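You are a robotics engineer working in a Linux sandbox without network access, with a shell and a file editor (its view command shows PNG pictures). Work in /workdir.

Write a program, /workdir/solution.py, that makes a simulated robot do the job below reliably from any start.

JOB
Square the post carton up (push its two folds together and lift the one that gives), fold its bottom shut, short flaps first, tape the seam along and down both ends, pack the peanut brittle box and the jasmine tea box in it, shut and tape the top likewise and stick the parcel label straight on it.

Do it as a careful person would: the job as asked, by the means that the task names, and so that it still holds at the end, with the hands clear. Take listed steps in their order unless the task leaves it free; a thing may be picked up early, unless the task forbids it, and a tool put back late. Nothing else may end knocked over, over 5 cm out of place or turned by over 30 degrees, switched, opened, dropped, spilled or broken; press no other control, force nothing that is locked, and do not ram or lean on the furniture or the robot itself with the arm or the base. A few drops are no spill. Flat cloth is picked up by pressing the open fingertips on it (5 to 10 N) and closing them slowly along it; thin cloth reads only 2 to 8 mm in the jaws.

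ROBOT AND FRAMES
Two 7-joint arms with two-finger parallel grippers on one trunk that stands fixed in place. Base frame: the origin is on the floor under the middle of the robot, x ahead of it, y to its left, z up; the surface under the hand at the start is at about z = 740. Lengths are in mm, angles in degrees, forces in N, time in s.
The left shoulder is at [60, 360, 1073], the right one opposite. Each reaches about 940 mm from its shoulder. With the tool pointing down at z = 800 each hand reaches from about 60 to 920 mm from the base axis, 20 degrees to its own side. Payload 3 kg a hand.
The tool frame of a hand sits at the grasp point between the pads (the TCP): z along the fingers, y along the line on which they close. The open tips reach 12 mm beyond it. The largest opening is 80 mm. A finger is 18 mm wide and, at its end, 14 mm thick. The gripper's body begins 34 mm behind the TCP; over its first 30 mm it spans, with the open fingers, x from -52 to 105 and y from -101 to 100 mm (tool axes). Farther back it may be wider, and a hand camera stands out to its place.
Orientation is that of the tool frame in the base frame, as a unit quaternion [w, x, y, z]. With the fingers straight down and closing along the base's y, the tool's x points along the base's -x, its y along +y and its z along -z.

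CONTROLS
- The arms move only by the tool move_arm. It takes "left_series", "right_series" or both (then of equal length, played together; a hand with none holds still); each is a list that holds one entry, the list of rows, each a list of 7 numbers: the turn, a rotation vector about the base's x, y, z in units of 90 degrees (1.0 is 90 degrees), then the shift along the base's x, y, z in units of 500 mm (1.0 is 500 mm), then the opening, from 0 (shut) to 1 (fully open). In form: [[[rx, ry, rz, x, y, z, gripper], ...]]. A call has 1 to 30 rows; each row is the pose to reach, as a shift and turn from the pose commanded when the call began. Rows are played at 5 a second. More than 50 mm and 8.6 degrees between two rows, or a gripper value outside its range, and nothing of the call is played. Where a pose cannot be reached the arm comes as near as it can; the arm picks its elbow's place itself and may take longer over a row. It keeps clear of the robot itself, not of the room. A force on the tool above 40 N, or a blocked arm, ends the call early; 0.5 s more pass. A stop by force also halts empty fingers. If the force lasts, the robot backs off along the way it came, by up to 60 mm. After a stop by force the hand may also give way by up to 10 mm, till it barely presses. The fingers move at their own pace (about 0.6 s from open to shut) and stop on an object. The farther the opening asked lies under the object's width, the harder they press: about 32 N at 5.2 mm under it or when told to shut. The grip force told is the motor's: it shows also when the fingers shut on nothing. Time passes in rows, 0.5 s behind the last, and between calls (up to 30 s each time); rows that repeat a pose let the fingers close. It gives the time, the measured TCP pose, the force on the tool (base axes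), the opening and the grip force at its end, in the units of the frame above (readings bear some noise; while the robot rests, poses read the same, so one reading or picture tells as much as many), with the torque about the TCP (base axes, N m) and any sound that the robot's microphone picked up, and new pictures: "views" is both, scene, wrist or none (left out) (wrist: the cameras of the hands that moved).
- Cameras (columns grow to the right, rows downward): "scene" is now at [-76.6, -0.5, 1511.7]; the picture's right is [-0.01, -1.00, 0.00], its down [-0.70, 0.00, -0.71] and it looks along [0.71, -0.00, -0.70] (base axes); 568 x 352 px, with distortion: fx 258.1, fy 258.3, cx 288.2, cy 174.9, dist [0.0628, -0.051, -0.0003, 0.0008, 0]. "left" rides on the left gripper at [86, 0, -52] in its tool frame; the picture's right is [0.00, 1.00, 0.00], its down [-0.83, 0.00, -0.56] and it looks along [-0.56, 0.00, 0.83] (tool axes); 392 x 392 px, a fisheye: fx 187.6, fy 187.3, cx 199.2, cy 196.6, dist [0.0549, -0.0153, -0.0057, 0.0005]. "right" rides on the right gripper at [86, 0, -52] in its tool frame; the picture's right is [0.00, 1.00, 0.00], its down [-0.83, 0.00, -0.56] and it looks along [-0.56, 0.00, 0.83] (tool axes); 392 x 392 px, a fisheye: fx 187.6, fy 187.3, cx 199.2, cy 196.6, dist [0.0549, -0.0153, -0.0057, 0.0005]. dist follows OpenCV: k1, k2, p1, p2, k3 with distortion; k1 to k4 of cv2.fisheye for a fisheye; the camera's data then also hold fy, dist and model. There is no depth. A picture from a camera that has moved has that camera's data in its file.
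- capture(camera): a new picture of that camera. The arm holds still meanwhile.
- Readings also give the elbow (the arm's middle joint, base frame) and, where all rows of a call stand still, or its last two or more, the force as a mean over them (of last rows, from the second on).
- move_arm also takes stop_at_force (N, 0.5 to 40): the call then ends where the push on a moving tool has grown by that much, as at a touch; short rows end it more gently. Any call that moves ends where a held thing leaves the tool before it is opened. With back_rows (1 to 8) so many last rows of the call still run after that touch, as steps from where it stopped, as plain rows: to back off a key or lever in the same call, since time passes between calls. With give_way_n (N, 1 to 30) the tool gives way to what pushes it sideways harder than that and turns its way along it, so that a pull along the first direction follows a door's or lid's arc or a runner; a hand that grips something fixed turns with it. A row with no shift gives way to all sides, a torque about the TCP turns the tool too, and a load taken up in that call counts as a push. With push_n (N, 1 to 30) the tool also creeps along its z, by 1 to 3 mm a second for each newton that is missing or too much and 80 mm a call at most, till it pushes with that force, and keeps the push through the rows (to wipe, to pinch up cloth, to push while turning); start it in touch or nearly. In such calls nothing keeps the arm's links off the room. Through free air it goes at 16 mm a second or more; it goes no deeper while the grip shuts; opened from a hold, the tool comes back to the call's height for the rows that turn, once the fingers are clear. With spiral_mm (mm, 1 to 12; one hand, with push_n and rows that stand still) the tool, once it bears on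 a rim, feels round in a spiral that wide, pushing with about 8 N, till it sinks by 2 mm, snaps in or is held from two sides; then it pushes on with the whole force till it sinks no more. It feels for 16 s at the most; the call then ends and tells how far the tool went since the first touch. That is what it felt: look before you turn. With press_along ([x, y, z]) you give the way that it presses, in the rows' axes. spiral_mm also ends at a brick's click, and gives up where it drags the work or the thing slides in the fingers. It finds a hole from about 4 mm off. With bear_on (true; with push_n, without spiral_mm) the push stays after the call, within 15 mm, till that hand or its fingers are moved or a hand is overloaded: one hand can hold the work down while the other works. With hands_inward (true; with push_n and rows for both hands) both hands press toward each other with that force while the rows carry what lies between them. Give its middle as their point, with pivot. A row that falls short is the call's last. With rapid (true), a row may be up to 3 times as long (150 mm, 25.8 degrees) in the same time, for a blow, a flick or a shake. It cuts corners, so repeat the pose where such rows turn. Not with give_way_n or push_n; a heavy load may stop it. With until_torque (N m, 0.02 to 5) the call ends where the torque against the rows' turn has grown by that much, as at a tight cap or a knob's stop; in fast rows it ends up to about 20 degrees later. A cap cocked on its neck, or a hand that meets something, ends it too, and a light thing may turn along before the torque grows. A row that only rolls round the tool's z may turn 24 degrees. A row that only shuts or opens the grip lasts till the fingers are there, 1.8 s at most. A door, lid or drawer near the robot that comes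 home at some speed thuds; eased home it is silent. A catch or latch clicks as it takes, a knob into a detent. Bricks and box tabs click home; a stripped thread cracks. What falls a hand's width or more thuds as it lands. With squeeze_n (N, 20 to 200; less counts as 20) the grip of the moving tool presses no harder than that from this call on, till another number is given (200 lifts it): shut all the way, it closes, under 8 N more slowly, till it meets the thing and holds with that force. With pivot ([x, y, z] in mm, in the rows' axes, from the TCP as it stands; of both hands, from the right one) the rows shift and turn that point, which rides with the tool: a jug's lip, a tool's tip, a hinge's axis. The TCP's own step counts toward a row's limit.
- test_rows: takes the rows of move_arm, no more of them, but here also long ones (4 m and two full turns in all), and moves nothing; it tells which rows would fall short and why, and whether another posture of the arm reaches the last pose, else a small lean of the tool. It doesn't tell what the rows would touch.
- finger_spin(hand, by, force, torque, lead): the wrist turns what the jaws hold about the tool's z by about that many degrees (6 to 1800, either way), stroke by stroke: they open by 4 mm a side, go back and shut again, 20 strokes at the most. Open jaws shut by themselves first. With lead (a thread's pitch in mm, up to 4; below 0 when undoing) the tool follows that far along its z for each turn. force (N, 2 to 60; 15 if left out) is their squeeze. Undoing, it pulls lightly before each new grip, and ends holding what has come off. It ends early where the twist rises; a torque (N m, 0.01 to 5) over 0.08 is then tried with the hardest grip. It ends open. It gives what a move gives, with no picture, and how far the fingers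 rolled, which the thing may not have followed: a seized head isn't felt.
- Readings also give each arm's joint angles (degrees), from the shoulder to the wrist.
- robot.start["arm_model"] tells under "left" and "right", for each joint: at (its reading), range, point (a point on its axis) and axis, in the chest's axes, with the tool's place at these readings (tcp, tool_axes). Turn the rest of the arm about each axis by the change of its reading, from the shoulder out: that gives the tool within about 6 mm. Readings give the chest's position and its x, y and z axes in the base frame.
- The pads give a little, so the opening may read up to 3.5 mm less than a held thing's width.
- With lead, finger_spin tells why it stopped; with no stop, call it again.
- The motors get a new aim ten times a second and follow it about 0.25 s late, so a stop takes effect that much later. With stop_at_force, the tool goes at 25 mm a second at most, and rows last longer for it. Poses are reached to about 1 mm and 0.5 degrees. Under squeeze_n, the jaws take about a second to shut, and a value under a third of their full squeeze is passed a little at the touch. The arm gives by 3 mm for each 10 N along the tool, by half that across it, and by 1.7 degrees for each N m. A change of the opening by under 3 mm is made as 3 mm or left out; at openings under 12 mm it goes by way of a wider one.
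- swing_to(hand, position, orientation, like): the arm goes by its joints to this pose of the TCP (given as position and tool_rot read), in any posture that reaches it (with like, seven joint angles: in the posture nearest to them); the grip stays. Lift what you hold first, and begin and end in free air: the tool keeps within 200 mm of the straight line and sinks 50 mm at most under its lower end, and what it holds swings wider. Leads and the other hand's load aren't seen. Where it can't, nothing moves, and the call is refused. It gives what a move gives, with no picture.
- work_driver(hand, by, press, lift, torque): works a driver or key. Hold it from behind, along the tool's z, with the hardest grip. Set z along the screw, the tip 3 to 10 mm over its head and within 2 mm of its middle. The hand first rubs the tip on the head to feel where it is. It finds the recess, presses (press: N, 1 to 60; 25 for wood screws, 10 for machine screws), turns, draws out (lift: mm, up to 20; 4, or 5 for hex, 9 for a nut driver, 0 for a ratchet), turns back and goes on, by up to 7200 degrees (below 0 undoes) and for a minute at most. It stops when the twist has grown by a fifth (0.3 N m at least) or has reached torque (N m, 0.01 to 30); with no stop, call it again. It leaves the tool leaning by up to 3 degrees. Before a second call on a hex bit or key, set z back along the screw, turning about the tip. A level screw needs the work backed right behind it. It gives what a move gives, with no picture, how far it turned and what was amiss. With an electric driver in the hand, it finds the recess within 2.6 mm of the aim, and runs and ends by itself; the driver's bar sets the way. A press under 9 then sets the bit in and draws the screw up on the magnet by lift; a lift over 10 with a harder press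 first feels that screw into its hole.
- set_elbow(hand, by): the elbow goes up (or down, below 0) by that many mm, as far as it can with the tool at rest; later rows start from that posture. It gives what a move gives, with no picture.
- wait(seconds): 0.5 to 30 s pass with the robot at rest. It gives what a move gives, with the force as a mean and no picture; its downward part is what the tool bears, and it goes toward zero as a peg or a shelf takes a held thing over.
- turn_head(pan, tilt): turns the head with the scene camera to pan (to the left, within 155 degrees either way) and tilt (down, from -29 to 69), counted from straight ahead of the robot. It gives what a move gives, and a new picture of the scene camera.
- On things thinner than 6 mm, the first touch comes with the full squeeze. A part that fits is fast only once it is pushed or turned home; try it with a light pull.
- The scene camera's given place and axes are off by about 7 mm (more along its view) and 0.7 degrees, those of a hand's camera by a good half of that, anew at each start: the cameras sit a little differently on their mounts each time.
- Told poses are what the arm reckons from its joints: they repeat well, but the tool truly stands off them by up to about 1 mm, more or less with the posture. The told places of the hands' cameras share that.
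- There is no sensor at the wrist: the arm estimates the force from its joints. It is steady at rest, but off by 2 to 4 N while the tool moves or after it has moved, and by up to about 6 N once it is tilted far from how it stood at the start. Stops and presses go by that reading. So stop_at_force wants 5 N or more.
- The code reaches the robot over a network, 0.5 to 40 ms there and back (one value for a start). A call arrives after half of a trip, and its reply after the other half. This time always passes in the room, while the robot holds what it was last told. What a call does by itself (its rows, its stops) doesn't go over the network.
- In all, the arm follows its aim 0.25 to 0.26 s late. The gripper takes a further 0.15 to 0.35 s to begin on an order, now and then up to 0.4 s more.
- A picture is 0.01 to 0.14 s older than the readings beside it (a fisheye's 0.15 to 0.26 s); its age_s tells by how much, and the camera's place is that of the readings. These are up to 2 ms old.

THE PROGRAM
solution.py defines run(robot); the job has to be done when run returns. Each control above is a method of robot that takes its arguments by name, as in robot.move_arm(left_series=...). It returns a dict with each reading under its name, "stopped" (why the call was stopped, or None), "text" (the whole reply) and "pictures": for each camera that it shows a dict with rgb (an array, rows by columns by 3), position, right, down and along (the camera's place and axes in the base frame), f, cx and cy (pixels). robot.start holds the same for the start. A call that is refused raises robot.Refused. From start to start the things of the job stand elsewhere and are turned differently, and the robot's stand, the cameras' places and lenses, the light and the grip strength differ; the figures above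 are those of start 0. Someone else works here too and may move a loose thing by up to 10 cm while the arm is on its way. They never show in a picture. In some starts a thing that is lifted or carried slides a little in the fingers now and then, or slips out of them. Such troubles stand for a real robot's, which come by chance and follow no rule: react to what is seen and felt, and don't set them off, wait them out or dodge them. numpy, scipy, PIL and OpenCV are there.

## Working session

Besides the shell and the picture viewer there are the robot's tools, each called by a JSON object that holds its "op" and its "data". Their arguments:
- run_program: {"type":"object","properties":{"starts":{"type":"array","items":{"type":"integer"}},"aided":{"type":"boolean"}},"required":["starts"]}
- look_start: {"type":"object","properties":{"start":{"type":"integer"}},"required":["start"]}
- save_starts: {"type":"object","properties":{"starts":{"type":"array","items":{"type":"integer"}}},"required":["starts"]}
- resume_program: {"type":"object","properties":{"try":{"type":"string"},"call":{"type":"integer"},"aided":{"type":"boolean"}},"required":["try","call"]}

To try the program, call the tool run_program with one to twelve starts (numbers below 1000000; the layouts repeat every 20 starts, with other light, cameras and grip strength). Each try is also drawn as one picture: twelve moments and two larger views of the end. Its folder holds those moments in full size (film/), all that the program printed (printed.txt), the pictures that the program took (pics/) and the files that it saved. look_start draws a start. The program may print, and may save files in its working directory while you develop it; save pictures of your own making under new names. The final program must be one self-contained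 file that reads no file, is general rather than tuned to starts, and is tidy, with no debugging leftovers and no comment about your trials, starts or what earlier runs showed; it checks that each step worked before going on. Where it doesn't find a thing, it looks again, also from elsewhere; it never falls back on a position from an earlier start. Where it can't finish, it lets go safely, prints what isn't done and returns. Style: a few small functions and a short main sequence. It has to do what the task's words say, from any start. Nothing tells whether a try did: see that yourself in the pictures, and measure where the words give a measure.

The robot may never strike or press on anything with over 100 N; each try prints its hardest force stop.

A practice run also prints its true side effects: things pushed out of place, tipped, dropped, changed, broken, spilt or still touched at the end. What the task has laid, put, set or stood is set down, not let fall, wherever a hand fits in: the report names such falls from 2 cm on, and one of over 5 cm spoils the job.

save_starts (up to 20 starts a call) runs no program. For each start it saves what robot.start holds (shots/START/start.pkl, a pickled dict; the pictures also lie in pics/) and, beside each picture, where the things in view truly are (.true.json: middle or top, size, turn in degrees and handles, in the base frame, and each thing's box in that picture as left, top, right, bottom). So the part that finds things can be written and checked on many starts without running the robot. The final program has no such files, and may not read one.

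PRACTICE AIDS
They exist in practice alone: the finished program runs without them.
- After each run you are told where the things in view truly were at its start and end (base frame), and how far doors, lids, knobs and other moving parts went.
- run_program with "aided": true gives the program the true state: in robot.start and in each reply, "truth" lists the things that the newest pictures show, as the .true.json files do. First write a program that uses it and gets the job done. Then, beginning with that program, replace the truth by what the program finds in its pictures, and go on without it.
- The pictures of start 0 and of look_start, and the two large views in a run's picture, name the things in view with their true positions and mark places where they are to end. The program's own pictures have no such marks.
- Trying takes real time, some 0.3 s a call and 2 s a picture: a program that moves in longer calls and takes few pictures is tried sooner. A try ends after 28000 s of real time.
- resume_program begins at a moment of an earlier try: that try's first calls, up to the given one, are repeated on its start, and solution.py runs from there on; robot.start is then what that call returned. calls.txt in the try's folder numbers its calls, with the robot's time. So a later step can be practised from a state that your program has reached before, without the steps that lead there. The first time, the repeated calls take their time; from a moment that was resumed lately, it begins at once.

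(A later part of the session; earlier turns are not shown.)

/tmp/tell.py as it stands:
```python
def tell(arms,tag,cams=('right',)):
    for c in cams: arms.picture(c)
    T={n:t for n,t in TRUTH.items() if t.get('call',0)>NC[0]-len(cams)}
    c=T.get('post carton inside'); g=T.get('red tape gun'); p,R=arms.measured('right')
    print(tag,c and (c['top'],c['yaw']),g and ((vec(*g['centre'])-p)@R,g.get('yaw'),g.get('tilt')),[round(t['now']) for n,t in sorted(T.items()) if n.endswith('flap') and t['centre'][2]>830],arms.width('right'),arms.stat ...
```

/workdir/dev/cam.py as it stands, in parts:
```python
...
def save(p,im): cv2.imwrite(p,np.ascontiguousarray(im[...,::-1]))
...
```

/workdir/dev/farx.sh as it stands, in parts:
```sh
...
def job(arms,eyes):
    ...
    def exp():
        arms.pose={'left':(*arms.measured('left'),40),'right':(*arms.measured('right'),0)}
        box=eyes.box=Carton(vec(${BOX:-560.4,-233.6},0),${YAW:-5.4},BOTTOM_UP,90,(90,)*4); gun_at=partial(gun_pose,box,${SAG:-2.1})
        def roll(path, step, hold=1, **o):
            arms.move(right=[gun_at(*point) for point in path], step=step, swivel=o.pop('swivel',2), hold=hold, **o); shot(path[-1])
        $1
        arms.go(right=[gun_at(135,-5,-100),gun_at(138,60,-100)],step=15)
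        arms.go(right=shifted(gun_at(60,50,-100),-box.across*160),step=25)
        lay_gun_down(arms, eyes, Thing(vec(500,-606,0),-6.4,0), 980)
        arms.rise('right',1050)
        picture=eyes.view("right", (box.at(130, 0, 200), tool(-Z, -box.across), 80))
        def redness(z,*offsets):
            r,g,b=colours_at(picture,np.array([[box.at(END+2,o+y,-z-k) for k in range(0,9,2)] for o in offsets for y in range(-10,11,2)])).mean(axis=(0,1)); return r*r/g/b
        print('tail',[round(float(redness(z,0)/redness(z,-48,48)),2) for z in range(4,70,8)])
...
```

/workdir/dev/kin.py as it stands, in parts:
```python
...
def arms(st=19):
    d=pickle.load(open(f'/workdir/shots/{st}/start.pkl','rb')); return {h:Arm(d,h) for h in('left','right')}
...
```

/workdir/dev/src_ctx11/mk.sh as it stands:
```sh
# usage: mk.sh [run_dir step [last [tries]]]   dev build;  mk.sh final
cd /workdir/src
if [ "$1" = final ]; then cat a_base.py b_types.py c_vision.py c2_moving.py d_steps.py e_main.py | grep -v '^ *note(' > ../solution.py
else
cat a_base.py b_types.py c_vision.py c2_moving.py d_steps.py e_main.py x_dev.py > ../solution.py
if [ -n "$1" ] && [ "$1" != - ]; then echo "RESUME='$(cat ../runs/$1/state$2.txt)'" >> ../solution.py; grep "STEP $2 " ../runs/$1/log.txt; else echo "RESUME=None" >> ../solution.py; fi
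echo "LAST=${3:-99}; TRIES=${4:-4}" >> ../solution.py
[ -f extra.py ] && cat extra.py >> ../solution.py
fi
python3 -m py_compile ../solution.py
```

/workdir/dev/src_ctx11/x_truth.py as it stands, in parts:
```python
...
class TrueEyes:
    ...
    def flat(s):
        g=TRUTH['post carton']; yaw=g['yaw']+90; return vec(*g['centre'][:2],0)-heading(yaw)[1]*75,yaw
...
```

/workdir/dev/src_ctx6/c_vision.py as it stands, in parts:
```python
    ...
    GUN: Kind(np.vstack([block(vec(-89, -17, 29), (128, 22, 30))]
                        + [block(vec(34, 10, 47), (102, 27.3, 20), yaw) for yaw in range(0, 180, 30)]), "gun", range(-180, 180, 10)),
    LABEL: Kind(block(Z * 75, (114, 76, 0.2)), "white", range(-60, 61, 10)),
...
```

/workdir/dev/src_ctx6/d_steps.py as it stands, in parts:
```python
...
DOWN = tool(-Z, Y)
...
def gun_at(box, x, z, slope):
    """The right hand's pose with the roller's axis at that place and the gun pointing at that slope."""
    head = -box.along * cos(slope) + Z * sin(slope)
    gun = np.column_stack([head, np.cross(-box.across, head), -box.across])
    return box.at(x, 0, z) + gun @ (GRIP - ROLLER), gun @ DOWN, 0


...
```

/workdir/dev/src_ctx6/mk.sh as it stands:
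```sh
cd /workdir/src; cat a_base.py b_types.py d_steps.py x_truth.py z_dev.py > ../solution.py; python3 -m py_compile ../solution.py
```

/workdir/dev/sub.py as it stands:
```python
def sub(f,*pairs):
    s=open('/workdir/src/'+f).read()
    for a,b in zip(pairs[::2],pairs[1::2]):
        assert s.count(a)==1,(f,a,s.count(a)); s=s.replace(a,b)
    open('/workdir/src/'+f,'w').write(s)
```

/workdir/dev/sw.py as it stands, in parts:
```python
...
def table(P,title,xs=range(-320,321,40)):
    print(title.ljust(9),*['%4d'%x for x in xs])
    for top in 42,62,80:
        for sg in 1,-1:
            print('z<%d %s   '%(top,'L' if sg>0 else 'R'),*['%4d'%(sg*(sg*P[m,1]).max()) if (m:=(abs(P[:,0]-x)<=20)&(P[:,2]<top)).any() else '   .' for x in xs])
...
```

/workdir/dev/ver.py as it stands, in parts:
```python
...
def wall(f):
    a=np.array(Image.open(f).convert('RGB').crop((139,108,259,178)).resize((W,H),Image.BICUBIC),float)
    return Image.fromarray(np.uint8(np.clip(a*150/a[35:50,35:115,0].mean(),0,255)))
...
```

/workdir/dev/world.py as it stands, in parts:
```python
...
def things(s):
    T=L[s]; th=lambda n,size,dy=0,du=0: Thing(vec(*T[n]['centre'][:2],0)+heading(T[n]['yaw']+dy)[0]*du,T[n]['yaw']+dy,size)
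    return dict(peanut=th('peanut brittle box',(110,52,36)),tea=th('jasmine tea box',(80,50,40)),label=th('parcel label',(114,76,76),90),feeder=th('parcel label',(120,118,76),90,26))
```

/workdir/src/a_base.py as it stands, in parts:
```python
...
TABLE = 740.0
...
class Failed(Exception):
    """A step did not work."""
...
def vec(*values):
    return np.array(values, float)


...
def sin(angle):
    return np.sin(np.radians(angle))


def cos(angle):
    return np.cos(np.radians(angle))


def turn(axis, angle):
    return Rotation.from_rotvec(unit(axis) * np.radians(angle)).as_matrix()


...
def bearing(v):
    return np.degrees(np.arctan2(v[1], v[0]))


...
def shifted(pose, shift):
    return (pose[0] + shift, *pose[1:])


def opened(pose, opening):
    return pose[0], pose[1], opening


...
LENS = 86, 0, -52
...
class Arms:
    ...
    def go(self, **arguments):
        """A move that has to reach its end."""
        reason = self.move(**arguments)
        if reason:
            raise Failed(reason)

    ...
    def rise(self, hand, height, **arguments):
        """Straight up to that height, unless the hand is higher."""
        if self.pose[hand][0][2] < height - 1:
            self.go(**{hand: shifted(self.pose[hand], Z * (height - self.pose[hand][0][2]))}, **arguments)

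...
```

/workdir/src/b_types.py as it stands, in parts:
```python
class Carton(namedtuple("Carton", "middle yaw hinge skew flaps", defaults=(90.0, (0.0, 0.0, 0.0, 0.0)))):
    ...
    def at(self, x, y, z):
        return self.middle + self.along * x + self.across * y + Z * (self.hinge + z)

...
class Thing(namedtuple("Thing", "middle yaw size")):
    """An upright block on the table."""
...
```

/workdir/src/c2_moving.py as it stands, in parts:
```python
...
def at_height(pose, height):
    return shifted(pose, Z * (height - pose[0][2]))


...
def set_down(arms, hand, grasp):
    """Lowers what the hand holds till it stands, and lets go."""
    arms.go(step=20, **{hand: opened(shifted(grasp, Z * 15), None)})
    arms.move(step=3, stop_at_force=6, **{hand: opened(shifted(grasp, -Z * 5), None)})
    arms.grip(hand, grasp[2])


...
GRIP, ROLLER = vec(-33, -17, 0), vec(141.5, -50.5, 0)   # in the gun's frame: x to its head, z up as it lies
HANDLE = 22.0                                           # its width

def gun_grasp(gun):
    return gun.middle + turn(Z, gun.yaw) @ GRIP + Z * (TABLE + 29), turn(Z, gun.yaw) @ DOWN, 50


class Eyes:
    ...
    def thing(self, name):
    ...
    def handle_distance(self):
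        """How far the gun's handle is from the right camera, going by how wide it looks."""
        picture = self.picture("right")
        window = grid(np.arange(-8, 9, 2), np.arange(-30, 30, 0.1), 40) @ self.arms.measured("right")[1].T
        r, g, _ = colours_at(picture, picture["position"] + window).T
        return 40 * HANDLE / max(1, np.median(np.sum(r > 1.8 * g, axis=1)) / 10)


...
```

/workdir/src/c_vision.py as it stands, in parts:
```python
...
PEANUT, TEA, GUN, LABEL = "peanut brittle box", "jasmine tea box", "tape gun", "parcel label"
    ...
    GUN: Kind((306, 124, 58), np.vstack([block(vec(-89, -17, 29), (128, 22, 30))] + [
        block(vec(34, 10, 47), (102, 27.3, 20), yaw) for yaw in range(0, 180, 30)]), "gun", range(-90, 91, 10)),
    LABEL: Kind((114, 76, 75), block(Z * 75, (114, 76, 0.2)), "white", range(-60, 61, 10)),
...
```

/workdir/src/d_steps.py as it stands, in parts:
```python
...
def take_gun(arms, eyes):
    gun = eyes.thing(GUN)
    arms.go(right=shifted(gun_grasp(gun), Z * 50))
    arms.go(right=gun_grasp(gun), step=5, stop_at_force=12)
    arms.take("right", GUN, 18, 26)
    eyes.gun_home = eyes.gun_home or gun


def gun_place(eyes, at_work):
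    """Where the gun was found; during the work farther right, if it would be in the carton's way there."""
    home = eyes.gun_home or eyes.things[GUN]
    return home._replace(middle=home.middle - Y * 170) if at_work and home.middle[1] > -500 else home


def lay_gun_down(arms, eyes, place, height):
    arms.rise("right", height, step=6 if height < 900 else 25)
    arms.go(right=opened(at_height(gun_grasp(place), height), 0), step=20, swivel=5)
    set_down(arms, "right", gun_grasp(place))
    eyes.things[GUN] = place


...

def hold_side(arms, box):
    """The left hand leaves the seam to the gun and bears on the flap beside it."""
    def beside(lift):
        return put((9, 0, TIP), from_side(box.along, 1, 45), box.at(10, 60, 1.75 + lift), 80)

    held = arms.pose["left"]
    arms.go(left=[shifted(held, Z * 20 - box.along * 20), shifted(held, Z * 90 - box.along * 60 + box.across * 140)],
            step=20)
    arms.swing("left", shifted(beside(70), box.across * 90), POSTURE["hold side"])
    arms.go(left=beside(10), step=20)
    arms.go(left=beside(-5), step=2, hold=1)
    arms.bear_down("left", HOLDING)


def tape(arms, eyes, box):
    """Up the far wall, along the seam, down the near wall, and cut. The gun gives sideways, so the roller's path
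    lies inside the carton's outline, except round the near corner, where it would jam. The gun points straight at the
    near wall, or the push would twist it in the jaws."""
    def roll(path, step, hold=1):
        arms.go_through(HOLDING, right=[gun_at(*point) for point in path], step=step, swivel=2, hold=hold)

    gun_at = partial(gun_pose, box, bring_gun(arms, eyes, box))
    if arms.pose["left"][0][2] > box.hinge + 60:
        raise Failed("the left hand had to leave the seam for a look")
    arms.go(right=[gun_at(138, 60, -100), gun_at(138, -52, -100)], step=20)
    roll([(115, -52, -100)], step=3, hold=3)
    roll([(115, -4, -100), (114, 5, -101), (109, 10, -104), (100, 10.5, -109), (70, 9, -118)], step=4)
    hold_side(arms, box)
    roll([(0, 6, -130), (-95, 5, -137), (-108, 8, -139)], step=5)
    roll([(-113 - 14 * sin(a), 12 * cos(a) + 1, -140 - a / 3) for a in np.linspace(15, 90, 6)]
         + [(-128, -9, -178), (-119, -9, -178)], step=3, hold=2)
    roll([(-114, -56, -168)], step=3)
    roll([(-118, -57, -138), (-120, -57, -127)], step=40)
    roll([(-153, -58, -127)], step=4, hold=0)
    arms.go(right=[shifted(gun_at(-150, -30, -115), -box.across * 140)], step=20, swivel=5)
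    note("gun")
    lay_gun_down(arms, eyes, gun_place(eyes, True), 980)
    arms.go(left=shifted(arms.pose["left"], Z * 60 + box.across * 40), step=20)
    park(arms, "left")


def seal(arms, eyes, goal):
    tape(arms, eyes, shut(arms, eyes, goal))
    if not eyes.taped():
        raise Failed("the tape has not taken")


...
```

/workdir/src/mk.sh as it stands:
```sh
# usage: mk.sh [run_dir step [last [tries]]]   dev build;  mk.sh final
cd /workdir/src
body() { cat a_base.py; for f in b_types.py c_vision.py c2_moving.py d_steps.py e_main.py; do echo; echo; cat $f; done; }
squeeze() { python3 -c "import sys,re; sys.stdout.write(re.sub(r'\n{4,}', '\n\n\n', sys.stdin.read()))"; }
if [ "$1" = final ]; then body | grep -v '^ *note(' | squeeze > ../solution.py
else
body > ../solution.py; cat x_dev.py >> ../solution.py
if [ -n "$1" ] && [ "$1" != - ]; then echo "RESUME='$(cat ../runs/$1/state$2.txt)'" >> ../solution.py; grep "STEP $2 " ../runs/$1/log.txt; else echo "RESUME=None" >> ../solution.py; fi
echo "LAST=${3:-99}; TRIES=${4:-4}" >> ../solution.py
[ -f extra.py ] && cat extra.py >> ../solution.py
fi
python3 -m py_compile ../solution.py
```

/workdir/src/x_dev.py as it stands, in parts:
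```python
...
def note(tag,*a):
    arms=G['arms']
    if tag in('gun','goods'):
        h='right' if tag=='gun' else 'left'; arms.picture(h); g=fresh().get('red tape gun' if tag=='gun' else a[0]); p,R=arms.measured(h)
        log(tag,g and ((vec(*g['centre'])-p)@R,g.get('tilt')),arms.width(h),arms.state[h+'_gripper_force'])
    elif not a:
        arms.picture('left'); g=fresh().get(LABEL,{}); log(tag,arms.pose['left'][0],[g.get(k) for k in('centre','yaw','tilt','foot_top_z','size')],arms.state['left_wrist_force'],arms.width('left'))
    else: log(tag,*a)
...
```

{"op": "resume_program", "data": {"try": "103_start29", "call": 183, "aided": true}}

```text
start 29: the program ran to its end; ended at 367 s after 17 calls; force stops 0; side effects: pc carton back bottom is still touched; pc carton front bottom is still touched; picture: runs/111_start29/film.png
truly, at the start (base frame, mm): post carton middle [569.0, -109.0, 742.0], turned -100.0 degrees; peanut brittle box middle [418.0, 150.0, 758.0], turned 177.0 degrees; post carton inside top [525.0, -101.0, 818.0], turned -100.0 degrees; jasmine tea box middle [503.0, 292.0, 760.0], turned -157.0 degrees; parcel label middle [584.0, 135.0, 815.0], turned -94.0 degrees; post carton back top flap middle [630.0, -273.0, 751.0], turned to 0.0 degrees (shut 90.0, open 0.0); post carton back wall middle [542.0, -257.0, 751.0], turned to 178.0 degrees (shut 90.0, open 0.0); post carton back bottom flap middle [455.0, -241.0, 751.0], turned to 0.0 degrees (shut 90.0, open 0.0); post carton front top flap middle [656.0, -125.0, 742.0], turned to 0.0 degrees (shut 90.0, open 0.0); leaflet middle [824.0, -150.0, 873.0], turned -92.0 degrees; post carton left top flap middle [659.0, -90.0, 748.0], turned to 0.0 degrees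 (shut 90.0, open 0.0); post carton left wall middle [575.0, -75.0, 748.0], turned to 2.0 degrees (shut 90.0, open 0.0); red tape gun middle [499.0, -435.0, 769.0], turned -6.0 degrees; post carton front bottom flap middle [482.0, -93.0, 742.0], turned to 0.0 degrees (shut 90.0, open 0.0); post carton left bottom flap middle [492.0, -59.0, 748.0], turned to 0.0 degrees (shut 90.0, open 0.0); label feeder middle [610.0, 133.0, 777.0], turned -94.0 degrees
truly, at the end (base frame, mm): post carton middle [569.0, -310.0, 866.0], turned 6.0 degrees; peanut brittle box middle [418.0, 150.0, 758.0], turned 177.0 degrees; post carton inside top [562.0, -234.0, 911.0], turned 6.0 degrees; jasmine tea box middle [503.0, 292.0, 760.0], turned -157.0 degrees; parcel label middle [584.0, 135.0, 815.0], turned -94.0 degrees; post carton left bottom flap middle [488.0, -241.0, 913.0], turned to 90.0 degrees (shut 90.0, open 0.0); post carton left wall middle [450.0, -245.0, 866.0], turned to 89.9 degrees (shut 90.0, open 0.0); post carton front bottom flap middle [565.0, -272.0, 917.0], turned to 90.3 degrees (shut 90.0, open 0.0); post carton back bottom flap middle [558.0, -195.0, 917.0], turned to 90.3 degrees (shut 90.0, open 0.0); post carton back wall middle [554.0, -157.0, 866.0], turned to 90.1 degrees (shut 90.0, open 0.0); post carton right bottom flap middle [635.0, -227.0, 913.0], turned to 90.0 degrees (shut 90.0, open 0.0); post carton left top flap middle [450.0, -245.0, 781.0], turned to 0.0 degrees (shut 90.0, open 0.0); post carton right wall middle [673.0, -223.0, 866.0], turned to 89.9 degrees (shut 90.0, open 0.0); post carton right top flap middle [673.0, -223.0, 782.0], turned to 0.0 degrees (shut 90.0, open 0.0); leaflet middle [824.0, -150.0, 873.0], turned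 -92.0 degrees; red tape gun middle [503.0, -607.0, 769.0], turned -7.0 degrees
truly, parts that move: post carton back top flap turns from 90 (shut) to 0 (open) degrees: 0 at the start, 0 to 0 on the way, 0 at the end; post carton back wall turns from 90 (shut) to 0 (open) degrees: 178 at the start, 90.1 to 178 on the way, 90.1 at the end; post carton back bottom flap turns from 90 (shut) to 0 (open) degrees: 0 at the start, 0 to 90.3 on the way, 90.3 at the end; post carton front top flap turns from 90 (shut) to 0 (open) degrees: 0 at the start, 0 to 1.1 on the way, 1.1 at the end; post carton left top flap turns from 90 (shut) to 0 (open) degrees: 0 at the start, 0 to 0 on the way, 0 at the end; post carton left wall turns from 90 (shut) to 0 (open) degrees: 2 at the start, 2 to 89.9 on the way, 89.9 at the end; post carton front bottom flap turns from 90 (shut) to 0 (open) degrees: 0 at the start, 0 to 90.3 on the way, 90.3 at the end; post carton left bottom flap turns from 90 (shut) to 0 (open) degrees: 0 at the start, 0 to 90 on the way, 90 at the end
#111 free 21.8 [ 0.4  1.6 -2.6] 0.1
#112 (111, -52, -100) 23.0 [ 6.1  0.4 -5.7] -0.54
#113 a ([562.0, -234.0, 911.0], 6.0) (array([-32.4,  19.1,   1.4]), 4.0, 90) [90, 90, 90] 23.0 [6.0, 1.0, -5.7] [-2.6, 0.7, 22.4]
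#114 (113, -40, -100) 23.0 [ 1.2  1.8 -7.5] -0.38
#115 (115, -25, -100) 22.6 [ 1.3  1.5 -5.6] -0.04
#116 (115, -4, -100) 22.6 [ 2.9  0.5 -6.1] -0.11
#127 tail [0.98, 0.99, 1.01, 1.03, 1.01, 0.99, 1.0, 0.98, 0.98]
#127 DONE 366.7
```

```bash
cd /workdir; sh dev/farx.sh 'arms.go(right=[gun_at(138, 60, -100), gun_at(138, -54, -100)], step=20); shot("free"); roll([(119, -54, -100), (112, -44, -100)], step=4, hold=0); roll([(105, -32, -100)], step=4, hold=0);  roll([(100, -20, -100)], step=4, hold=0); tell(arms,"a"); roll([(115, -4, -100)], step=4)'
```

```text
#110 STEP 5 shut and tape the bottom
```

{"op": "resume_program", "data": {"try": "103_start29", "call": 183, "aided": true}}

```text
start 29: the program ran to its end; ended at 367 s after 17 calls; force stops 0; side effects: pc carton back bottom is still touched; pc carton front bottom is still touched; picture: runs/112_start29/film.png
truly, at the start (base frame, mm): post carton middle [569.0, -109.0, 742.0], turned -100.0 degrees; peanut brittle box middle [418.0, 150.0, 758.0], turned 177.0 degrees; post carton inside top [525.0, -101.0, 818.0], turned -100.0 degrees; jasmine tea box middle [503.0, 292.0, 760.0], turned -157.0 degrees; parcel label middle [584.0, 135.0, 815.0], turned -94.0 degrees; post carton back top flap middle [630.0, -273.0, 751.0], turned to 0.0 degrees (shut 90.0, open 0.0); post carton back wall middle [542.0, -257.0, 751.0], turned to 178.0 degrees (shut 90.0, open 0.0); post carton back bottom flap middle [455.0, -241.0, 751.0], turned to 0.0 degrees (shut 90.0, open 0.0); post carton front top flap middle [656.0, -125.0, 742.0], turned to 0.0 degrees (shut 90.0, open 0.0); leaflet middle [824.0, -150.0, 873.0], turned -92.0 degrees; post carton left top flap middle [659.0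, -90.0, 748.0], turned to 0.0 degrees (shut 90.0, open 0.0); post carton left wall middle [575.0, -75.0, 748.0], turned to 2.0 degrees (shut 90.0, open 0.0); red tape gun middle [499.0, -435.0, 769.0], turned -6.0 degrees; post carton front bottom flap middle [482.0, -93.0, 742.0], turned to 0.0 degrees (shut 90.0, open 0.0); post carton left bottom flap middle [492.0, -59.0, 748.0], turned to 0.0 degrees (shut 90.0, open 0.0); label feeder middle [610.0, 133.0, 777.0], turned -94.0 degrees
truly, at the end (base frame, mm): post carton middle [569.0, -310.0, 866.0], turned 6.0 degrees; peanut brittle box middle [418.0, 150.0, 758.0], turned 177.0 degrees; post carton inside top [562.0, -234.0, 911.0], turned 6.0 degrees; jasmine tea box middle [503.0, 292.0, 760.0], turned -157.0 degrees; parcel label middle [584.0, 135.0, 815.0], turned -94.0 degrees; post carton left bottom flap middle [488.0, -241.0, 913.0], turned to 90.0 degrees (shut 90.0, open 0.0); post carton left wall middle [450.0, -245.0, 866.0], turned to 89.9 degrees (shut 90.0, open 0.0); post carton front bottom flap middle [565.0, -272.0, 917.0], turned to 90.3 degrees (shut 90.0, open 0.0); post carton back bottom flap middle [558.0, -195.0, 917.0], turned to 90.3 degrees (shut 90.0, open 0.0); post carton back wall middle [554.0, -157.0, 866.0], turned to 90.1 degrees (shut 90.0, open 0.0); post carton right bottom flap middle [635.0, -227.0, 913.0], turned to 90.0 degrees (shut 90.0, open 0.0); post carton left top flap middle [450.0, -245.0, 781.0], turned to 0.0 degrees (shut 90.0, open 0.0); post carton right wall middle [673.0, -223.0, 866.0], turned to 89.9 degrees (shut 90.0, open 0.0); post carton right top flap middle [673.0, -223.0, 782.0], turned to 0.0 degrees (shut 90.0, open 0.0); leaflet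 middle [824.0, -150.0, 873.0], turned -92.0 degrees; red tape gun middle [504.0, -606.0, 769.0], turned -6.0 degrees
truly, parts that move: post carton back top flap turns from 90 (shut) to 0 (open) degrees: 0 at the start, 0 to 0 on the way, 0 at the end; post carton back wall turns from 90 (shut) to 0 (open) degrees: 178 at the start, 90.1 to 178 on the way, 90.1 at the end; post carton back bottom flap turns from 90 (shut) to 0 (open) degrees: 0 at the start, 0 to 90.3 on the way, 90.3 at the end; post carton front top flap turns from 90 (shut) to 0 (open) degrees: 0 at the start, 0 to 1.1 on the way, 1.1 at the end; post carton left top flap turns from 90 (shut) to 0 (open) degrees: 0 at the start, 0 to 0 on the way, 0 at the end; post carton left wall turns from 90 (shut) to 0 (open) degrees: 2 at the start, 2 to 89.9 on the way, 89.9 at the end; post carton front bottom flap turns from 90 (shut) to 0 (open) degrees: 0 at the start, 0 to 90.3 on the way, 90.3 at the end; post carton left bottom flap turns from 90 (shut) to 0 (open) degrees: 0 at the start, 0 to 90 on the way, 90 at the end
#111 free 21.8 [ 0.2  1.7 -2.6] 0.11
#112 (112, -44, -100) 23.0 [ 6.5 -0.5 -5.1] -0.49
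#113 (105, -32, -100) 23.8 [ 4.9  0.8 -4.7] -0.72
#114 (100, -20, -100) 24.2 [ 3.5  0.5 -6.1] -0.43
#115 a ([562.0, -234.0, 911.0], 6.0) (array([-32.1,  21.7,   0.6]), 4.0, 90) [90, 90, 90] 24.2 [3.4, 0.8, -6.1] [-1.4, 0.8, 21.1]
#116 (115, -4, -100) 22.6 [ 0.6  0.  -5.4] -0.19
#127 tail [0.99, 1.21, 1.7, 1.9, 1.85, 1.89, 1.63, 1.16, 1.02]
#127 DONE 367.4
```

```bash
cd /workdir/dev; python3 - <<'EOF'
from sub import sub
sub('d_steps.py','''    arms.go(right=[gun_at(138, 60, -100), gun_at(138, -52, -100)], step=20)
    roll([(115, -52, -100)], step=3, hold=3)
    roll([(115, -4, -100), (114, 5, -101), (109, 10, -104), (100, 10.5, -109), (70, 9, -118)], step=4)
''','''    arms.go(right=[gun_at(138, 60, -100), gun_at(138, -54, -100)], step=20)
    roll([(119, -54, -100), (113, -45, -100), (103, -6, -100), (102, 6, -103), (97, 10.5, -109), (70, 9, -118)], step=4)
''')
EOF
cd ../src; sh mk.sh 103_start29 5 5 1
```

```text
#110 STEP 5 shut and tape the bottom
```

{"op": "resume_program", "data": {"try": "103_start29", "call": 110, "aided": true}}

```text
start 29: the program ran to its end; ended at 429 s after 109 calls; force stops 0; side effects: none; picture: runs/113_start29/film.png
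truly, at the start (base frame, mm): post carton middle [569.0, -109.0, 742.0], turned -100.0 degrees; peanut brittle box middle [418.0, 150.0, 758.0], turned 177.0 degrees; post carton inside top [525.0, -101.0, 818.0], turned -100.0 degrees; jasmine tea box middle [503.0, 292.0, 760.0], turned -157.0 degrees; parcel label middle [584.0, 135.0, 815.0], turned -94.0 degrees; post carton back top flap middle [630.0, -273.0, 751.0], turned to 0.0 degrees (shut 90.0, open 0.0); post carton back wall middle [542.0, -257.0, 751.0], turned to 178.0 degrees (shut 90.0, open 0.0); post carton back bottom flap middle [455.0, -241.0, 751.0], turned to 0.0 degrees (shut 90.0, open 0.0); post carton front top flap middle [656.0, -125.0, 742.0], turned to 0.0 degrees (shut 90.0, open 0.0); leaflet middle [824.0, -150.0, 873.0], turned -92.0 degrees; post carton left top flap middle [659.0, -90.0, 748.0], turned to 0.0 degrees (shut 90.0, open 0.0); post carton left wall middle [575.0, -75.0, 748.0], turned to 2.0 degrees (shut 90.0, open 0.0); red tape gun middle [499.0, -435.0, 769.0], turned -6.0 degrees; post carton front bottom flap middle [482.0, -93.0, 742.0], turned to 0.0 degrees (shut 90.0, open 0.0); post carton left bottom flap middle [492.0, -59.0, 748.0], turned to 0.0 degrees (shut 90.0, open 0.0); label feeder middle [610.0, 133.0, 777.0], turned -94.0 degrees
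truly, at the end (base frame, mm): post carton middle [583.0, -311.0, 866.0], turned 9.0 degrees; peanut brittle box middle [418.0, 150.0, 758.0], turned 177.0 degrees; post carton inside top [571.0, -235.0, 911.0], turned 9.0 degrees; jasmine tea box middle [503.0, 292.0, 760.0], turned -157.0 degrees; parcel label middle [584.0, 135.0, 815.0], turned -94.0 degrees; post carton right bottom flap middle [644.0, -224.0, 913.0], turned to 90.0 degrees (shut 90.0, open 0.0); post carton back bottom flap middle [565.0, -197.0, 917.0], turned to 90.3 degrees (shut 90.0, open 0.0); post carton front bottom flap middle [577.0, -273.0, 917.0], turned to 90.2 degrees (shut 90.0, open 0.0); post carton right wall middle [682.0, -218.0, 866.0], turned to 89.9 degrees (shut 90.0, open 0.0); post carton left bottom flap middle [499.0, -247.0, 913.0], turned to 90.0 degrees (shut 90.0, open 0.0); post carton back wall middle [560.0, -159.0, 866.0], turned to 90.1 degrees (shut 90.0, open 0.0); leaflet middle [824.0, -150.0, 873.0], turned -92.0 degrees; post carton right top flap middle [682.0, -218.0, 782.0], turned to 0.0 degrees (shut 90.0, open 0.0); post carton left wall middle [461.0, -253.0, 866.0], turned to 89.9 degrees (shut 90.0, open 0.0); post carton back top flap middle [560.0, -160.0, 778.0], turned to 1.2 degrees (shut 90.0, open 0.0); post carton front top flap middle [583.0, -310.0, 778.0], turned to 0.9 degrees (shut 90.0, open 0.0)
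truly, parts that move: post carton back top flap turns from 90 (shut) to 0 (open) degrees: 0 at the start, -1.6 to 2 on the way, 1.2 at the end; post carton back wall turns from 90 (shut) to 0 (open) degrees: 178 at the start, 47.2 to 178 on the way, 90.1 at the end; post carton back bottom flap turns from 90 (shut) to 0 (open) degrees: 0 at the start, -2.1 to 90.3 on the way, 90.3 at the end; post carton front top flap turns from 90 (shut) to 0 (open) degrees: 0 at the start, 0 to 3.2 on the way, 0.9 at the end; post carton left top flap turns from 90 (shut) to 0 (open) degrees: 0 at the start, 0 to 0 on the way, 0 at the end; post carton left wall turns from 90 (shut) to 0 (open) degrees: 2 at the start, 2 to 132.8 on the way, 89.9 at the end; post carton front bottom flap turns from 90 (shut) to 0 (open) degrees: 0 at the start, -1.2 to 90.3 on the way, 90.2 at the end; post carton left bottom flap turns from 90 (shut) to 0 (open) degrees: 0 at the start, 0 to 120.2 on the way, 90 at the end
#219 DONE 429.3
```

```bash
cd /workdir/runs; tail -12 113_start29/log.txt | cut -c1-170; ls 113_start29/pics | tail -4; cd 113_start29/pics; python3 -c "
from PIL import Image; import glob
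f=sorted(glob.glob('*right.png'))[-2:]
im=Image.new('RGB',(1176,588))
for i,x in enumerate(f): im.paste(Image.open(x).resize((588,588)),(588*i,0))
im.save('/tmp/m.png')"
```

```text
#162   see card fish [ 563.6 -234.9    7.7   89.3   38.1   43.2   92.5   96.9] 0.87 [[564.0, -236.0, 8.0], 38, 43, 87, 86]
#170   see card fish [ 564.  -235.9    7.7   90.    88.9   89.1   90.    87.4] 0.91 [[565.0, -236.0, 8.0], 90, 90, 90, 90]
#174   see gun fish [ 499.  -606.    -6.8] 0.91 [ 499. -605.   -7.]
#181 gun (array([-33.3,  17.8,   1.2]), 1) 21.8 21.1
#183 sag 41.904761904761905 2.2029829192735795
#201 gun (array([-35.6,  16.9,   2.1]), 90) 21.8 20.9
#213   see card fish [ 570.4 -234.9    8.8   89.9   87.1   90.    87.3   85.8] 0.81 [[571.0, -235.0, 9.0], 90, 90, 90, 90]
#216 taped -1 2.451161
#216 taped -1 1.4270749
#219 taped 1 1.9541258
#219 taped 1 1.5707109
#219 DONE 429.3
256_right.json
256_right.png
260_right.json
260_right.png
```

View /tmp/m.png

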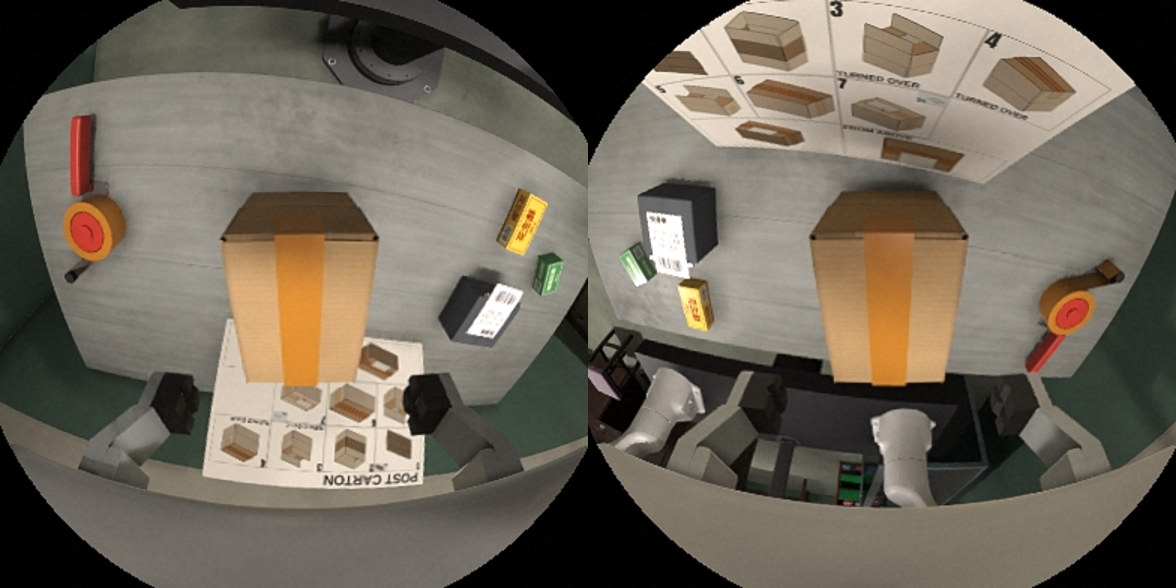

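```bash
cd /workdir/runs; sed -n '/STEP 1 /,/STEP 2/p;/STEP 5/,/STEP 6/p' 103_start145/log.txt | cut -c1-170 | grep -v "see card"; grep -h "sag" 10[0-7]_start*/log.txt | awk '{printf "%s/%.1f ", substr($3,1,4),$4}'; echo; grep -h " gun (" 103_start1*/log.txt | cut -c1-80 | awk 'NR%4==1' | head -30
```

```text
#32 STEP 1 move the gun out of the way
#36   see gun fish [ 704.3 -573.     5.1] 0.87 [ 703. -572.    6.]
#36 STEP 2 make room for the work
#99 STEP 5 shut and tape the bottom
#163   see gun fish [ 704.3 -572.9    5.3] 0.92 
#170 gun (array([-31.6,  17.8,  10.1]), 18) 22.0 19.8
#172 sag 41.12149532710281 15.695246504569631
#172 Backing off: the gun has slid in the fingers
#199   see gun fish [ 704.7 -573.     5.2] 0.91 
#206 gun (array([-32.3,  18. ,  10.7]), 18) 22.0 20.1
#208 sag 41.31455399061033 15.712608468309258
#208 Backing off: the gun has slid in the fingers
#235   see gun fish [ 707.1 -573.5    5.1] 0.90 
#242 gun (array([-28.2,  17.6,  11.4]), 19) 22.0 19.9
#244 sag 42.71844660194174 16.61619412459755
#244 Backing off: the gun has slid in the fingers
#271   see gun fish [ 706.9 -573.8    5.1] 0.89 
#278 gun (array([-30.7,  17.7,   7.7]), 14) 22.0 19.6
#280 sag 42.30769230769231 16.40496544972523
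#280 Backing off: the gun has slid in the fingers
#291 NOT DONE shut and tape the bottom
35.6/0.8 33.2/0.6 44.0/0.6 43.1/0.8 41.7/0.5 37.9/0.5 38.7/0.8 43.7/0.4 44.8/0.2 37.2/0.2 37.4/0.3 39.8/0.7 40.9/0.6 44.8/0.3 44.8/0.3 41.1/15.7 41.3/15.7 42.7/16.6 42.3/16.4 44.0/0.1 47.0/2.2 49.7/-0.2 49.7/0.4 37.4/0.4 36.9/0.3 35.4/0.5 40.7/2.2 42.3/1.9 40.9/1.7 42.1/2.6 
#183 gun (array([-32.1,  17.3,   0.3]), 0) 21.8 31.5
#200 gun (array([-32.6,  17.5,   0.4]), 0) 22.0 30.4
#183 gun (array([-32.7,  17.2,  -0.6]), 0) 22.0 38.9
#168 gun (array([-32. ,  17.4,   1.3]), 0) 21.8 28.3
#168 gun (array([-30.5,  17.7,  -0.5]), 1) 22.0 27.2
#167 gun (array([-31.1,  16.8,   0.7]), 0) 21.8 26.8
#170 gun (array([-31.6,  17.8,  10.1]), 18) 22.0 19.8
#185 gun (array([-30.3,  17.5,   0.8]), 0) 22.0 27.9
#182 gun (array([-29.9,  18.4,  -0.5]), 0) 21.9 39.1
#172 gun (array([-31.9,  17.2,  -0.7]), 0) 21.8 32.8
#463 gun (array([-32.3,  17.6,   0.3]), 90) 22.1 28.8
```

```bash
cd /workdir/dev; python3 - <<'EOF'
from sub import sub
sub('d_steps.py','''    eyes.gun_home = eyes.gun_home or gun

''','''    eyes.gun_home = eyes.gun_home or gun
    return gun

''',
'''def lay_gun_down(arms, eyes, place, height):
    arms.rise("right", height, step=6 if height < 900 else 25)
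    arms.go(right=opened(at_height(gun_grasp(place), height), 0), step=20, swivel=5)
    set_down(arms, "right", gun_grasp(place))
    eyes.things[GUN] = place
''','''def lay_gun_down(arms, eyes, way):
    place = gun_place(eyes, True)
    arms.go(right=way, step=30, swivel=6)
    set_down(arms, "right", gun_grasp(place))
    eyes.things[GUN] = place
''')
s=open('../src/d_steps.py').read()
a=s.index('def lay_gun_down'); b=s.index('def hold_side')
s=s[:a]+'''def lay_gun_down(arms, eyes, place):
    set_down(arms, "right", gun_grasp(place))
    eyes.things[GUN] = place


def move_gun(arms, eyes, at_work):
    """Lays the gun in its place, unless it lies there."""
    def misplaced():
        gun, place = eyes.thing(GUN), gun_place(eyes, at_work)
        return norm(gun.middle - place.middle) > 20 or abs(gun.yaw - place.yaw) > 10

    if misplaced():
        gun, place = take_gun(arms, eyes), gun_place(eyes, at_work)
        arms.rise("right", 810, step=6)
        arms.go(right=[opened(at_height(gun_grasp(place._replace(yaw=yaw)), 810), 0)
                       for yaw in ((gun.yaw + place.yaw) / 2, place.yaw)], step=20, swivel=5)
        lay_gun_down(arms, eyes, place)
        if misplaced():
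            raise Failed("the gun does not lie in its place")


def gun_pose(box, sag, x, z, slope):
    """The right hand's pose with the roller's axis at that place and the gun pointing at that slope."""
    head = -box.along * cos(slope) + Z * sin(slope)
    gun = np.column_stack([head, np.cross(-box.across, head), -box.across])
    return box.at(x, 0, z) + gun @ (GRIP - ROLLER), gun @ turn(Y, -sag) @ DOWN, 0


def tilting(box, gun, lowest):
    """The poses that turn a lying gun head down beside the carton, with its nose low over the table."""
    (start, flat, _), (end, steep, _) = gun_grasp(gun), shifted(gun_pose(box, 0, 20, 0, -100), -box.across * 170)
    whole, poses = Rotation.from_matrix(steep @ flat.T).as_rotvec(), []
    for t in np.linspace(0, 1, 12):
        rotation = Rotation.from_rotvec(whole * t).as_matrix() @ flat
        height = TABLE + np.interp(t, [0.45, 0.8], [lowest, 30]) - (rotation @ NOSE)[2]
        poses.append(at_height((start + (end - start) * t ** 2, rotation, 0), height))
    return poses


def bring_gun(arms, eyes, box):
    """Holds the gun head down behind the far wall. Returns the angle by which it has sagged in the jaws on the way.
    Weak jaws cannot hold it level, so the table bears its nose until it is steep."""
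    gun = take_gun(arms, eyes)
    lying = eyes.handle_distance()
    if arms.pose["left"][0][2] > box.hinge + 60:
        raise Failed("the left hand had to leave the seam for a look")
    arms.go(right=tilting(box, gun, 1), step=30, swivel=6)
    note("gun")
    over = [shifted(gun_pose(box, 0, 60, 50, -100), -box.across * 140), gun_pose(box, 0, 138, 50, -100)]
    arms.go(right=over + [gun_pose(box, 0, 138, -54, -100)], step=30, hold=1)
    sag = bearing((LENS[0], lying - eyes.handle_distance()))
    note("sag", lying, sag)
    if abs(sag) > 9:
        raise Failed("the gun has slid in the fingers")
    return sag


'''+s[b:]
open('../src/d_steps.py','w').write(s)
sub('d_steps.py','''    if arms.pose["left"][0][2] > box.hinge + 60:
        raise Failed("the left hand had to leave the seam for a look")
    arms.go(right=[gun_at(138, 60, -100), gun_at(138, -54, -100)], step=20)
    roll([(119, -54, -100), (113, -45, -100), (103, -6, -100), (102, 6, -103), (97, 10.5, -109), (70, 9, -118)], step=4)
''','''    roll([(134, -54, -100), (119, -54, -100), (113, -45, -100), (103, -6, -100), (102, 6, -103), (97, 10.5, -109),
          (70, 9, -118)], step=4)
''',
'''    arms.go(right=[shifted(gun_at(-150, -30, -115), -box.across * 140)], step=20, swivel=5)
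    note("gun")
    lay_gun_down(arms, eyes, gun_place(eyes, True), 980)
''','''    place = gun_place(eyes, True)
    arms.go(right=[shifted(gun_at(-150, -45, -115), -box.across * 140), *tilting(box, place, 15)[::-1]],
            step=30, swivel=6)
    note("gun")
    lay_gun_down(arms, eyes, place)
''',
'''def seal(arms, eyes, goal):
''','''def seal(arms, eyes, goal):
    move_gun(arms, eyes, at_work=True)
''')
sub('c2_moving.py','''HANDLE = 22.0 ''','''NOSE = vec(-186, -45, 29)                               # its foremost lower corner, in the frame of the hand on it
HANDLE = 22.0 ''')
sub('c_vision.py','''"gun", range(-90, 91, 10))''','''"gun", range(-180, 180, 10))''')
EOF
cd ../src; sh mk.sh 103_start145 5 5 1
```

```text
#99 STEP 5 shut and tape the bottom
```

{"op": "resume_program", "data": {"try": "103_start145", "call": 99, "aided": true}}

```text
start 145: the program ran to its end; ended at 433 s after 114 calls; force stops 0; side effects: none; picture: runs/114_start145/film.png
truly, at the start (base frame, mm): peanut brittle box middle [559.0, 74.0, 758.0], turned 162.0 degrees; post carton inside top [613.0, -98.0, 818.0], turned -98.0 degrees; jasmine tea box middle [543.0, 230.0, 760.0], turned -156.0 degrees; parcel label middle [752.0, 164.0, 815.0], turned -112.0 degrees; post carton back bottom flap middle [549.0, -241.0, 751.0], turned to 0.0 degrees (shut 90.0, open 0.0); post carton back wall middle [638.0, -253.0, 751.0], turned to 178.0 degrees (shut 90.0, open 0.0); post carton front bottom flap middle [569.0, -92.0, 742.0], turned to 0.0 degrees (shut 90.0, open 0.0); post carton back top flap middle [726.0, -264.0, 751.0], turned to 0.0 degrees (shut 90.0, open 0.0); post carton left bottom flap middle [578.0, -58.0, 748.0], turned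 to 0.0 degrees (shut 90.0, open 0.0); post carton left wall middle [662.0, -69.0, 748.0], turned to 2.0 degrees (shut 90.0, open 0.0); post carton front top flap middle [745.0, -116.0, 742.0], turned to 0.0 degrees (shut 90.0, open 0.0); post carton left top flap middle [746.0, -81.0, 748.0], turned to 0.0 degrees (shut 90.0, open 0.0); label feeder middle [776.0, 154.0, 777.0], turned -112.0 degrees
truly, at the end (base frame, mm): peanut brittle box middle [559.0, 74.0, 758.0], turned 162.0 degrees; post carton inside top [603.0, -226.0, 911.0], turned 5.0 degrees; jasmine tea box middle [543.0, 230.0, 760.0], turned -156.0 degrees; parcel label middle [752.0, 164.0, 815.0], turned -112.0 degrees; post carton right bottom flap middle [676.0, -219.0, 913.0], turned to 90.0 degrees (shut 90.0, open 0.0); post carton back bottom flap middle [599.0, -187.0, 917.0], turned to 90.3 degrees (shut 90.0, open 0.0); post carton front bottom flap middle [606.0, -264.0, 917.0], turned to 90.1 degrees (shut 90.0, open 0.0); post carton right wall middle [714.0, -216.0, 866.0], turned to 89.9 degrees (shut 90.0, open 0.0); post carton left bottom flap middle [529.0, -233.0, 913.0], turned to 90.0 degrees (shut 90.0, open 0.0); post carton back wall middle [596.0, -149.0, 866.0], turned to 90.1 degrees (shut 90.0, open 0.0); post carton right top flap middle [714.0, -216.0, 782.0], turned to 0.0 degrees (shut 90.0, open 0.0); post carton left wall middle [491.0, -236.0, 866.0], turned to 89.9 degrees (shut 90.0, open 0.0); post carton back top flap middle [596.0, -151.0, 778.0], turned to 1.6 degrees (shut 90.0, open 0.0); leaflet middle [991.0, -170.0, 873.0], turned -90.0 degrees; post carton left top flap middle [491.0, -236.0, 782.0], turned to 0.0 degrees (shut 90.0, open 0.0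)
truly, parts that move: post carton back bottom flap turns from 90 (shut) to 0 (open) degrees: 0 at the start, -2.1 to 90.3 on the way, 90.3 at the end; post carton back wall turns from 90 (shut) to 0 (open) degrees: 178 at the start, 46.7 to 178 on the way, 90.1 at the end; post carton front bottom flap turns from 90 (shut) to 0 (open) degrees: 0 at the start, -1 to 90.3 on the way, 90.1 at the end; post carton back top flap turns from 90 (shut) to 0 (open) degrees: 0 at the start, -0.1 to 2.4 on the way, 1.6 at the end; post carton left bottom flap turns from 90 (shut) to 0 (open) degrees: 0 at the start, 0 to 120.5 on the way, 90 at the end; post carton left wall turns from 90 (shut) to 0 (open) degrees: 2 at the start, 2 to 133.3 on the way, 89.9 at the end; post carton front top flap turns from 90 (shut) to 0 (open) degrees: 0 at the start, -0.1 to 1.5 on the way, 0.4 at the end; post carton left top flap turns from 90 (shut) to 0 (open) degrees: 0 at the start, 0 to 0 on the way, 0 at the end
#213 DONE 432.7
```

```bash
cd /workdir/runs; tail -13 114_start145/log.txt | cut -c1-170; tail -42 114_start145/joints.txt | cut -d' ' -f1,2,18- | cut -c1-140 | head -30
```

```text
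#151   see card fish [ 601.9 -234.3    4.2   87.7   40.9    0.6   94.1   97.2] 0.99 [[599.0, -232.0, 4.0], 43, -1, 84, 89]
#158   see card fish [ 598.6 -233.6    3.9   89.5   36.8   43.5   97.1   96.2] 1.00 [[599.0, -234.0, 4.0], 38, 44, 87, 86]
#166   see card fish [ 598.9 -233.7    3.9   89.6   89.    89.    90.    86.8] 1.00 [[599.0, -233.0, 4.0], 90, 90, 90, 90]
#170   see gun fish [ 704.3 -572.9    5.2] 0.94 
#176 gun (array([-32.4,  17.3,   0.4]), 92) 22.0 19.9
#178 sag 41.70616113744076 1.4948658588076442
#196 gun (array([-33.6,  17.9,   3.8]), 5) 22.0 20.1
#207   see card fish [ 602.1 -226.4    5.1   90.    88.4   90.    87.9   84.8] 0.83 [[603.0, -226.0, 5.0], 90, 90, 90, 90]
#210 taped -1 2.288668
#210 taped -1 1.9920866
#213 taped 1 2.397776
#213 taped 1 1.1774398
#213 DONE 432.7
163 move_arm R [-4, -1, 4, 111, 21, 72, 78] [606, -304, 1132] F[-2, 0, -1] w79.8  
164 move_arm R [-4, -1, 4, 111, 21, 72, 78] [606, -304, 1132] F[-2, 0, -1] w79.8  
165 move_arm R [-4, -1, 4, 112, 21, 72, 78] [603, -303, 1132] F[0, 0, 0] w79.8  
167 move_arm R [-4, -1, 4, 112, 21, 71, 78] [602, -303, 1131] F[0, 0, 0] w49.8  
168 swing_to R [-19, 21, -1, 98, 0, 59, -26] [672, -592, 1009] F[0, 0, 0] w49.8  
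169 move_arm R [-19, 22, -1, 97, 0, 60, -26] [673, -592, 1009] F[0, 0, 0] w49.8  
171 move_arm R [-19, 38, -1, 102, 1, 39, -26] [673, -592, 819] F[0, 0, 0] w49.8  
172 move_arm R [-19, 44, -1, 100, 1, 35, -27] [673, -592, 769] F[0, 0, 0] w49.8  
173 move_arm R [-19, 44, -1, 100, 1, 35, -27] [674, -592, 768] F[0, 0, 0] w22.0  
175 move_arm R [-34, 41, 11, 97, 62, 104, 30] [633, -402, 961] F[0, 0, -5] w22.0  
177 move_arm R [-21, 43, 19, 85, 73, 90, 44] [740, -223, 1040] F[0, 0, -3] w22.0  
179 move_arm R [-25, 25, 20, 103, 76, 92, 33] [671, -228, 1104] F[0, 0, -1] w23.2  
180 move_arm R [-28, 17, 20, 115, 77, 94, 19] [617, -232, 1097] F[1, 1, 2] w22.8  
181 move_arm R [-28, 17, 20, 115, 77, 94, 19] [617, -233, 1097] F[0, 0, 3] w22.8  
182 move_arm R [-28, 17, 20, 115, 77, 94, 19] [617, -232, 1097] F[1, 1, 3] w22.8  
183 swing_to R [-28, 17, 20, 115, 77, 94, 19] [617, -233, 1097] F[0, 1, 4] w22.8  
184 move_arm R [-28, 17, 20, 115, 77, 94, 19] [617, -233, 1097] F[0, 2, 3] w22.8  
185 move_arm R [-28, 17, 20, 115, 77, 94, 19] [617, -233, 1097] F[0, 1, 3] w22.8  
186 move_arm R [-28, 17, 20, 115, 77, 93, 19] [617, -233, 1097] F[0, 1, 2] w22.8  
187 move_arm R [-31, -1, 17, 142, 76, 100, -5] [474, -242, 1075] F[0, 0, 2] w22.8  
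188 move_arm R [-32, -14, 13, 157, 73, 105, -15] [382, -248, 1064] F[0, 1, 1] w22.4  
189 move_arm R [-36, -13, 13, 166, 67, 103, -47] [321, -252, 1012] F[0, 2, -3] w22.0  
190 move_arm R [-35, 0, 12, 165, 64, 95, -75] [304, -253, 947] F[-8, 0, -3] w22.0  
191 move_arm R [-34, 6, 12, 162, 65, 93, -66] [320, -252, 929] F[-3, 1, -4] w23.2  
192 move_arm R [-31, -3, 14, 153, 72, 99, -9] [401, -247, 1020] F[0, 0, -4] w23.2  
193 move_arm R [-31, -7, 12, 158, 70, 101, -10] [368, -249, 1018] F[0, 0, -4] w23.2  
194 move_arm R [-23, 45, 0, 83, 10, 71, -18] [671, -582, 844] F[0, 0, -4] w22.0  
195 move_arm R [-19, 42, -1, 101, 2, 35, -27] [674, -593, 784] F[1, 0, -1] w22.0  
197 move_arm R [-18, 42, -2, 101, 1, 36, -27] [673, -592, 785] F[0, 0, -1] w22.0  
198 move_arm R [-18, 44, -1, 100, 2, 35, -27] [673, -593, 769] F[0, 0, 0] w22.0 stopped in row 7 (right hand): the force on the tool changed
```

```bash
cat > /workdir/dev/tails.py <<'EOF'
import sys,glob
from PIL import Image
fs=[f for r in sys.argv[1:] for f in sorted(glob.glob('/workdir/runs/%s/pics/*right.png'%r))[-2:]]
im=Image.new('RGB',(400*len(fs),300))
for i,x in enumerate(fs): im.paste(Image.open(x).crop((140,105,260,195)).resize((400,300),Image.LANCZOS),(400*i,0))
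im.save('/tmp/m.png')
EOF
python3 /workdir/dev/tails.py 114_start145
```

```text
(no output)
```

View /tmp/m.png

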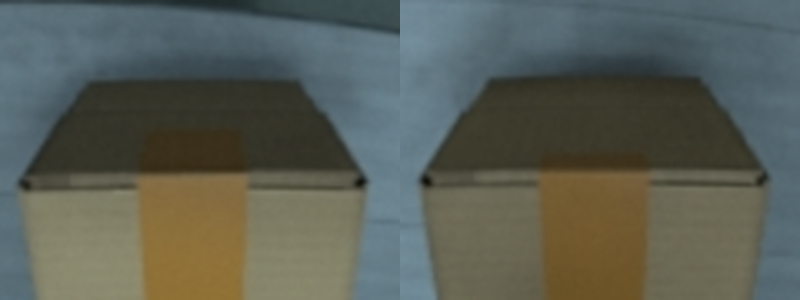

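```bash
cd /workdir; python3 - <<'EOF'
s=open('dev/farx.sh').read()
s=s.replace('''        arms.go(right=[gun_at(135,-5,-100),gun_at(138,60,-100)],step=15)
        arms.go(right=shifted(gun_at(60,50,-100),-box.across*160),step=25)
        lay_gun_down(arms, eyes, Thing(vec(500,-606,0),-6.4,0), 980)
''','''        roll([(97,10.5,-109),(70,9,-118)],step=4); place=Thing(vec(600,-600,0),0,0)
        arms.go(right=[gun_at(40,50,-100),shifted(gun_at(20,50,-100),-box.across*170),*tilting(box,place,15)[::-1]],step=30)
        lay_gun_down(arms, eyes, place)
''').replace('560.4,-233.6','598.9,-233.7').replace('5.4}','3.9}').replace('2.1}','1.5}').replace('103_start29','103_start145')
open('dev/farx.sh','w').write(s)
EOF
sh dev/farx.sh 'roll([(134,-54,-110)],step=20); roll([(119, -54, -110), (113, -45, -110)], step=4, hold=0); roll([(108, -25, -110)], step=4, hold=0); roll([(103,-6,-110),(102,6,-110)], step=4, hold=0)'
```

```text
#99 STEP 5 shut and tape the bottom
```

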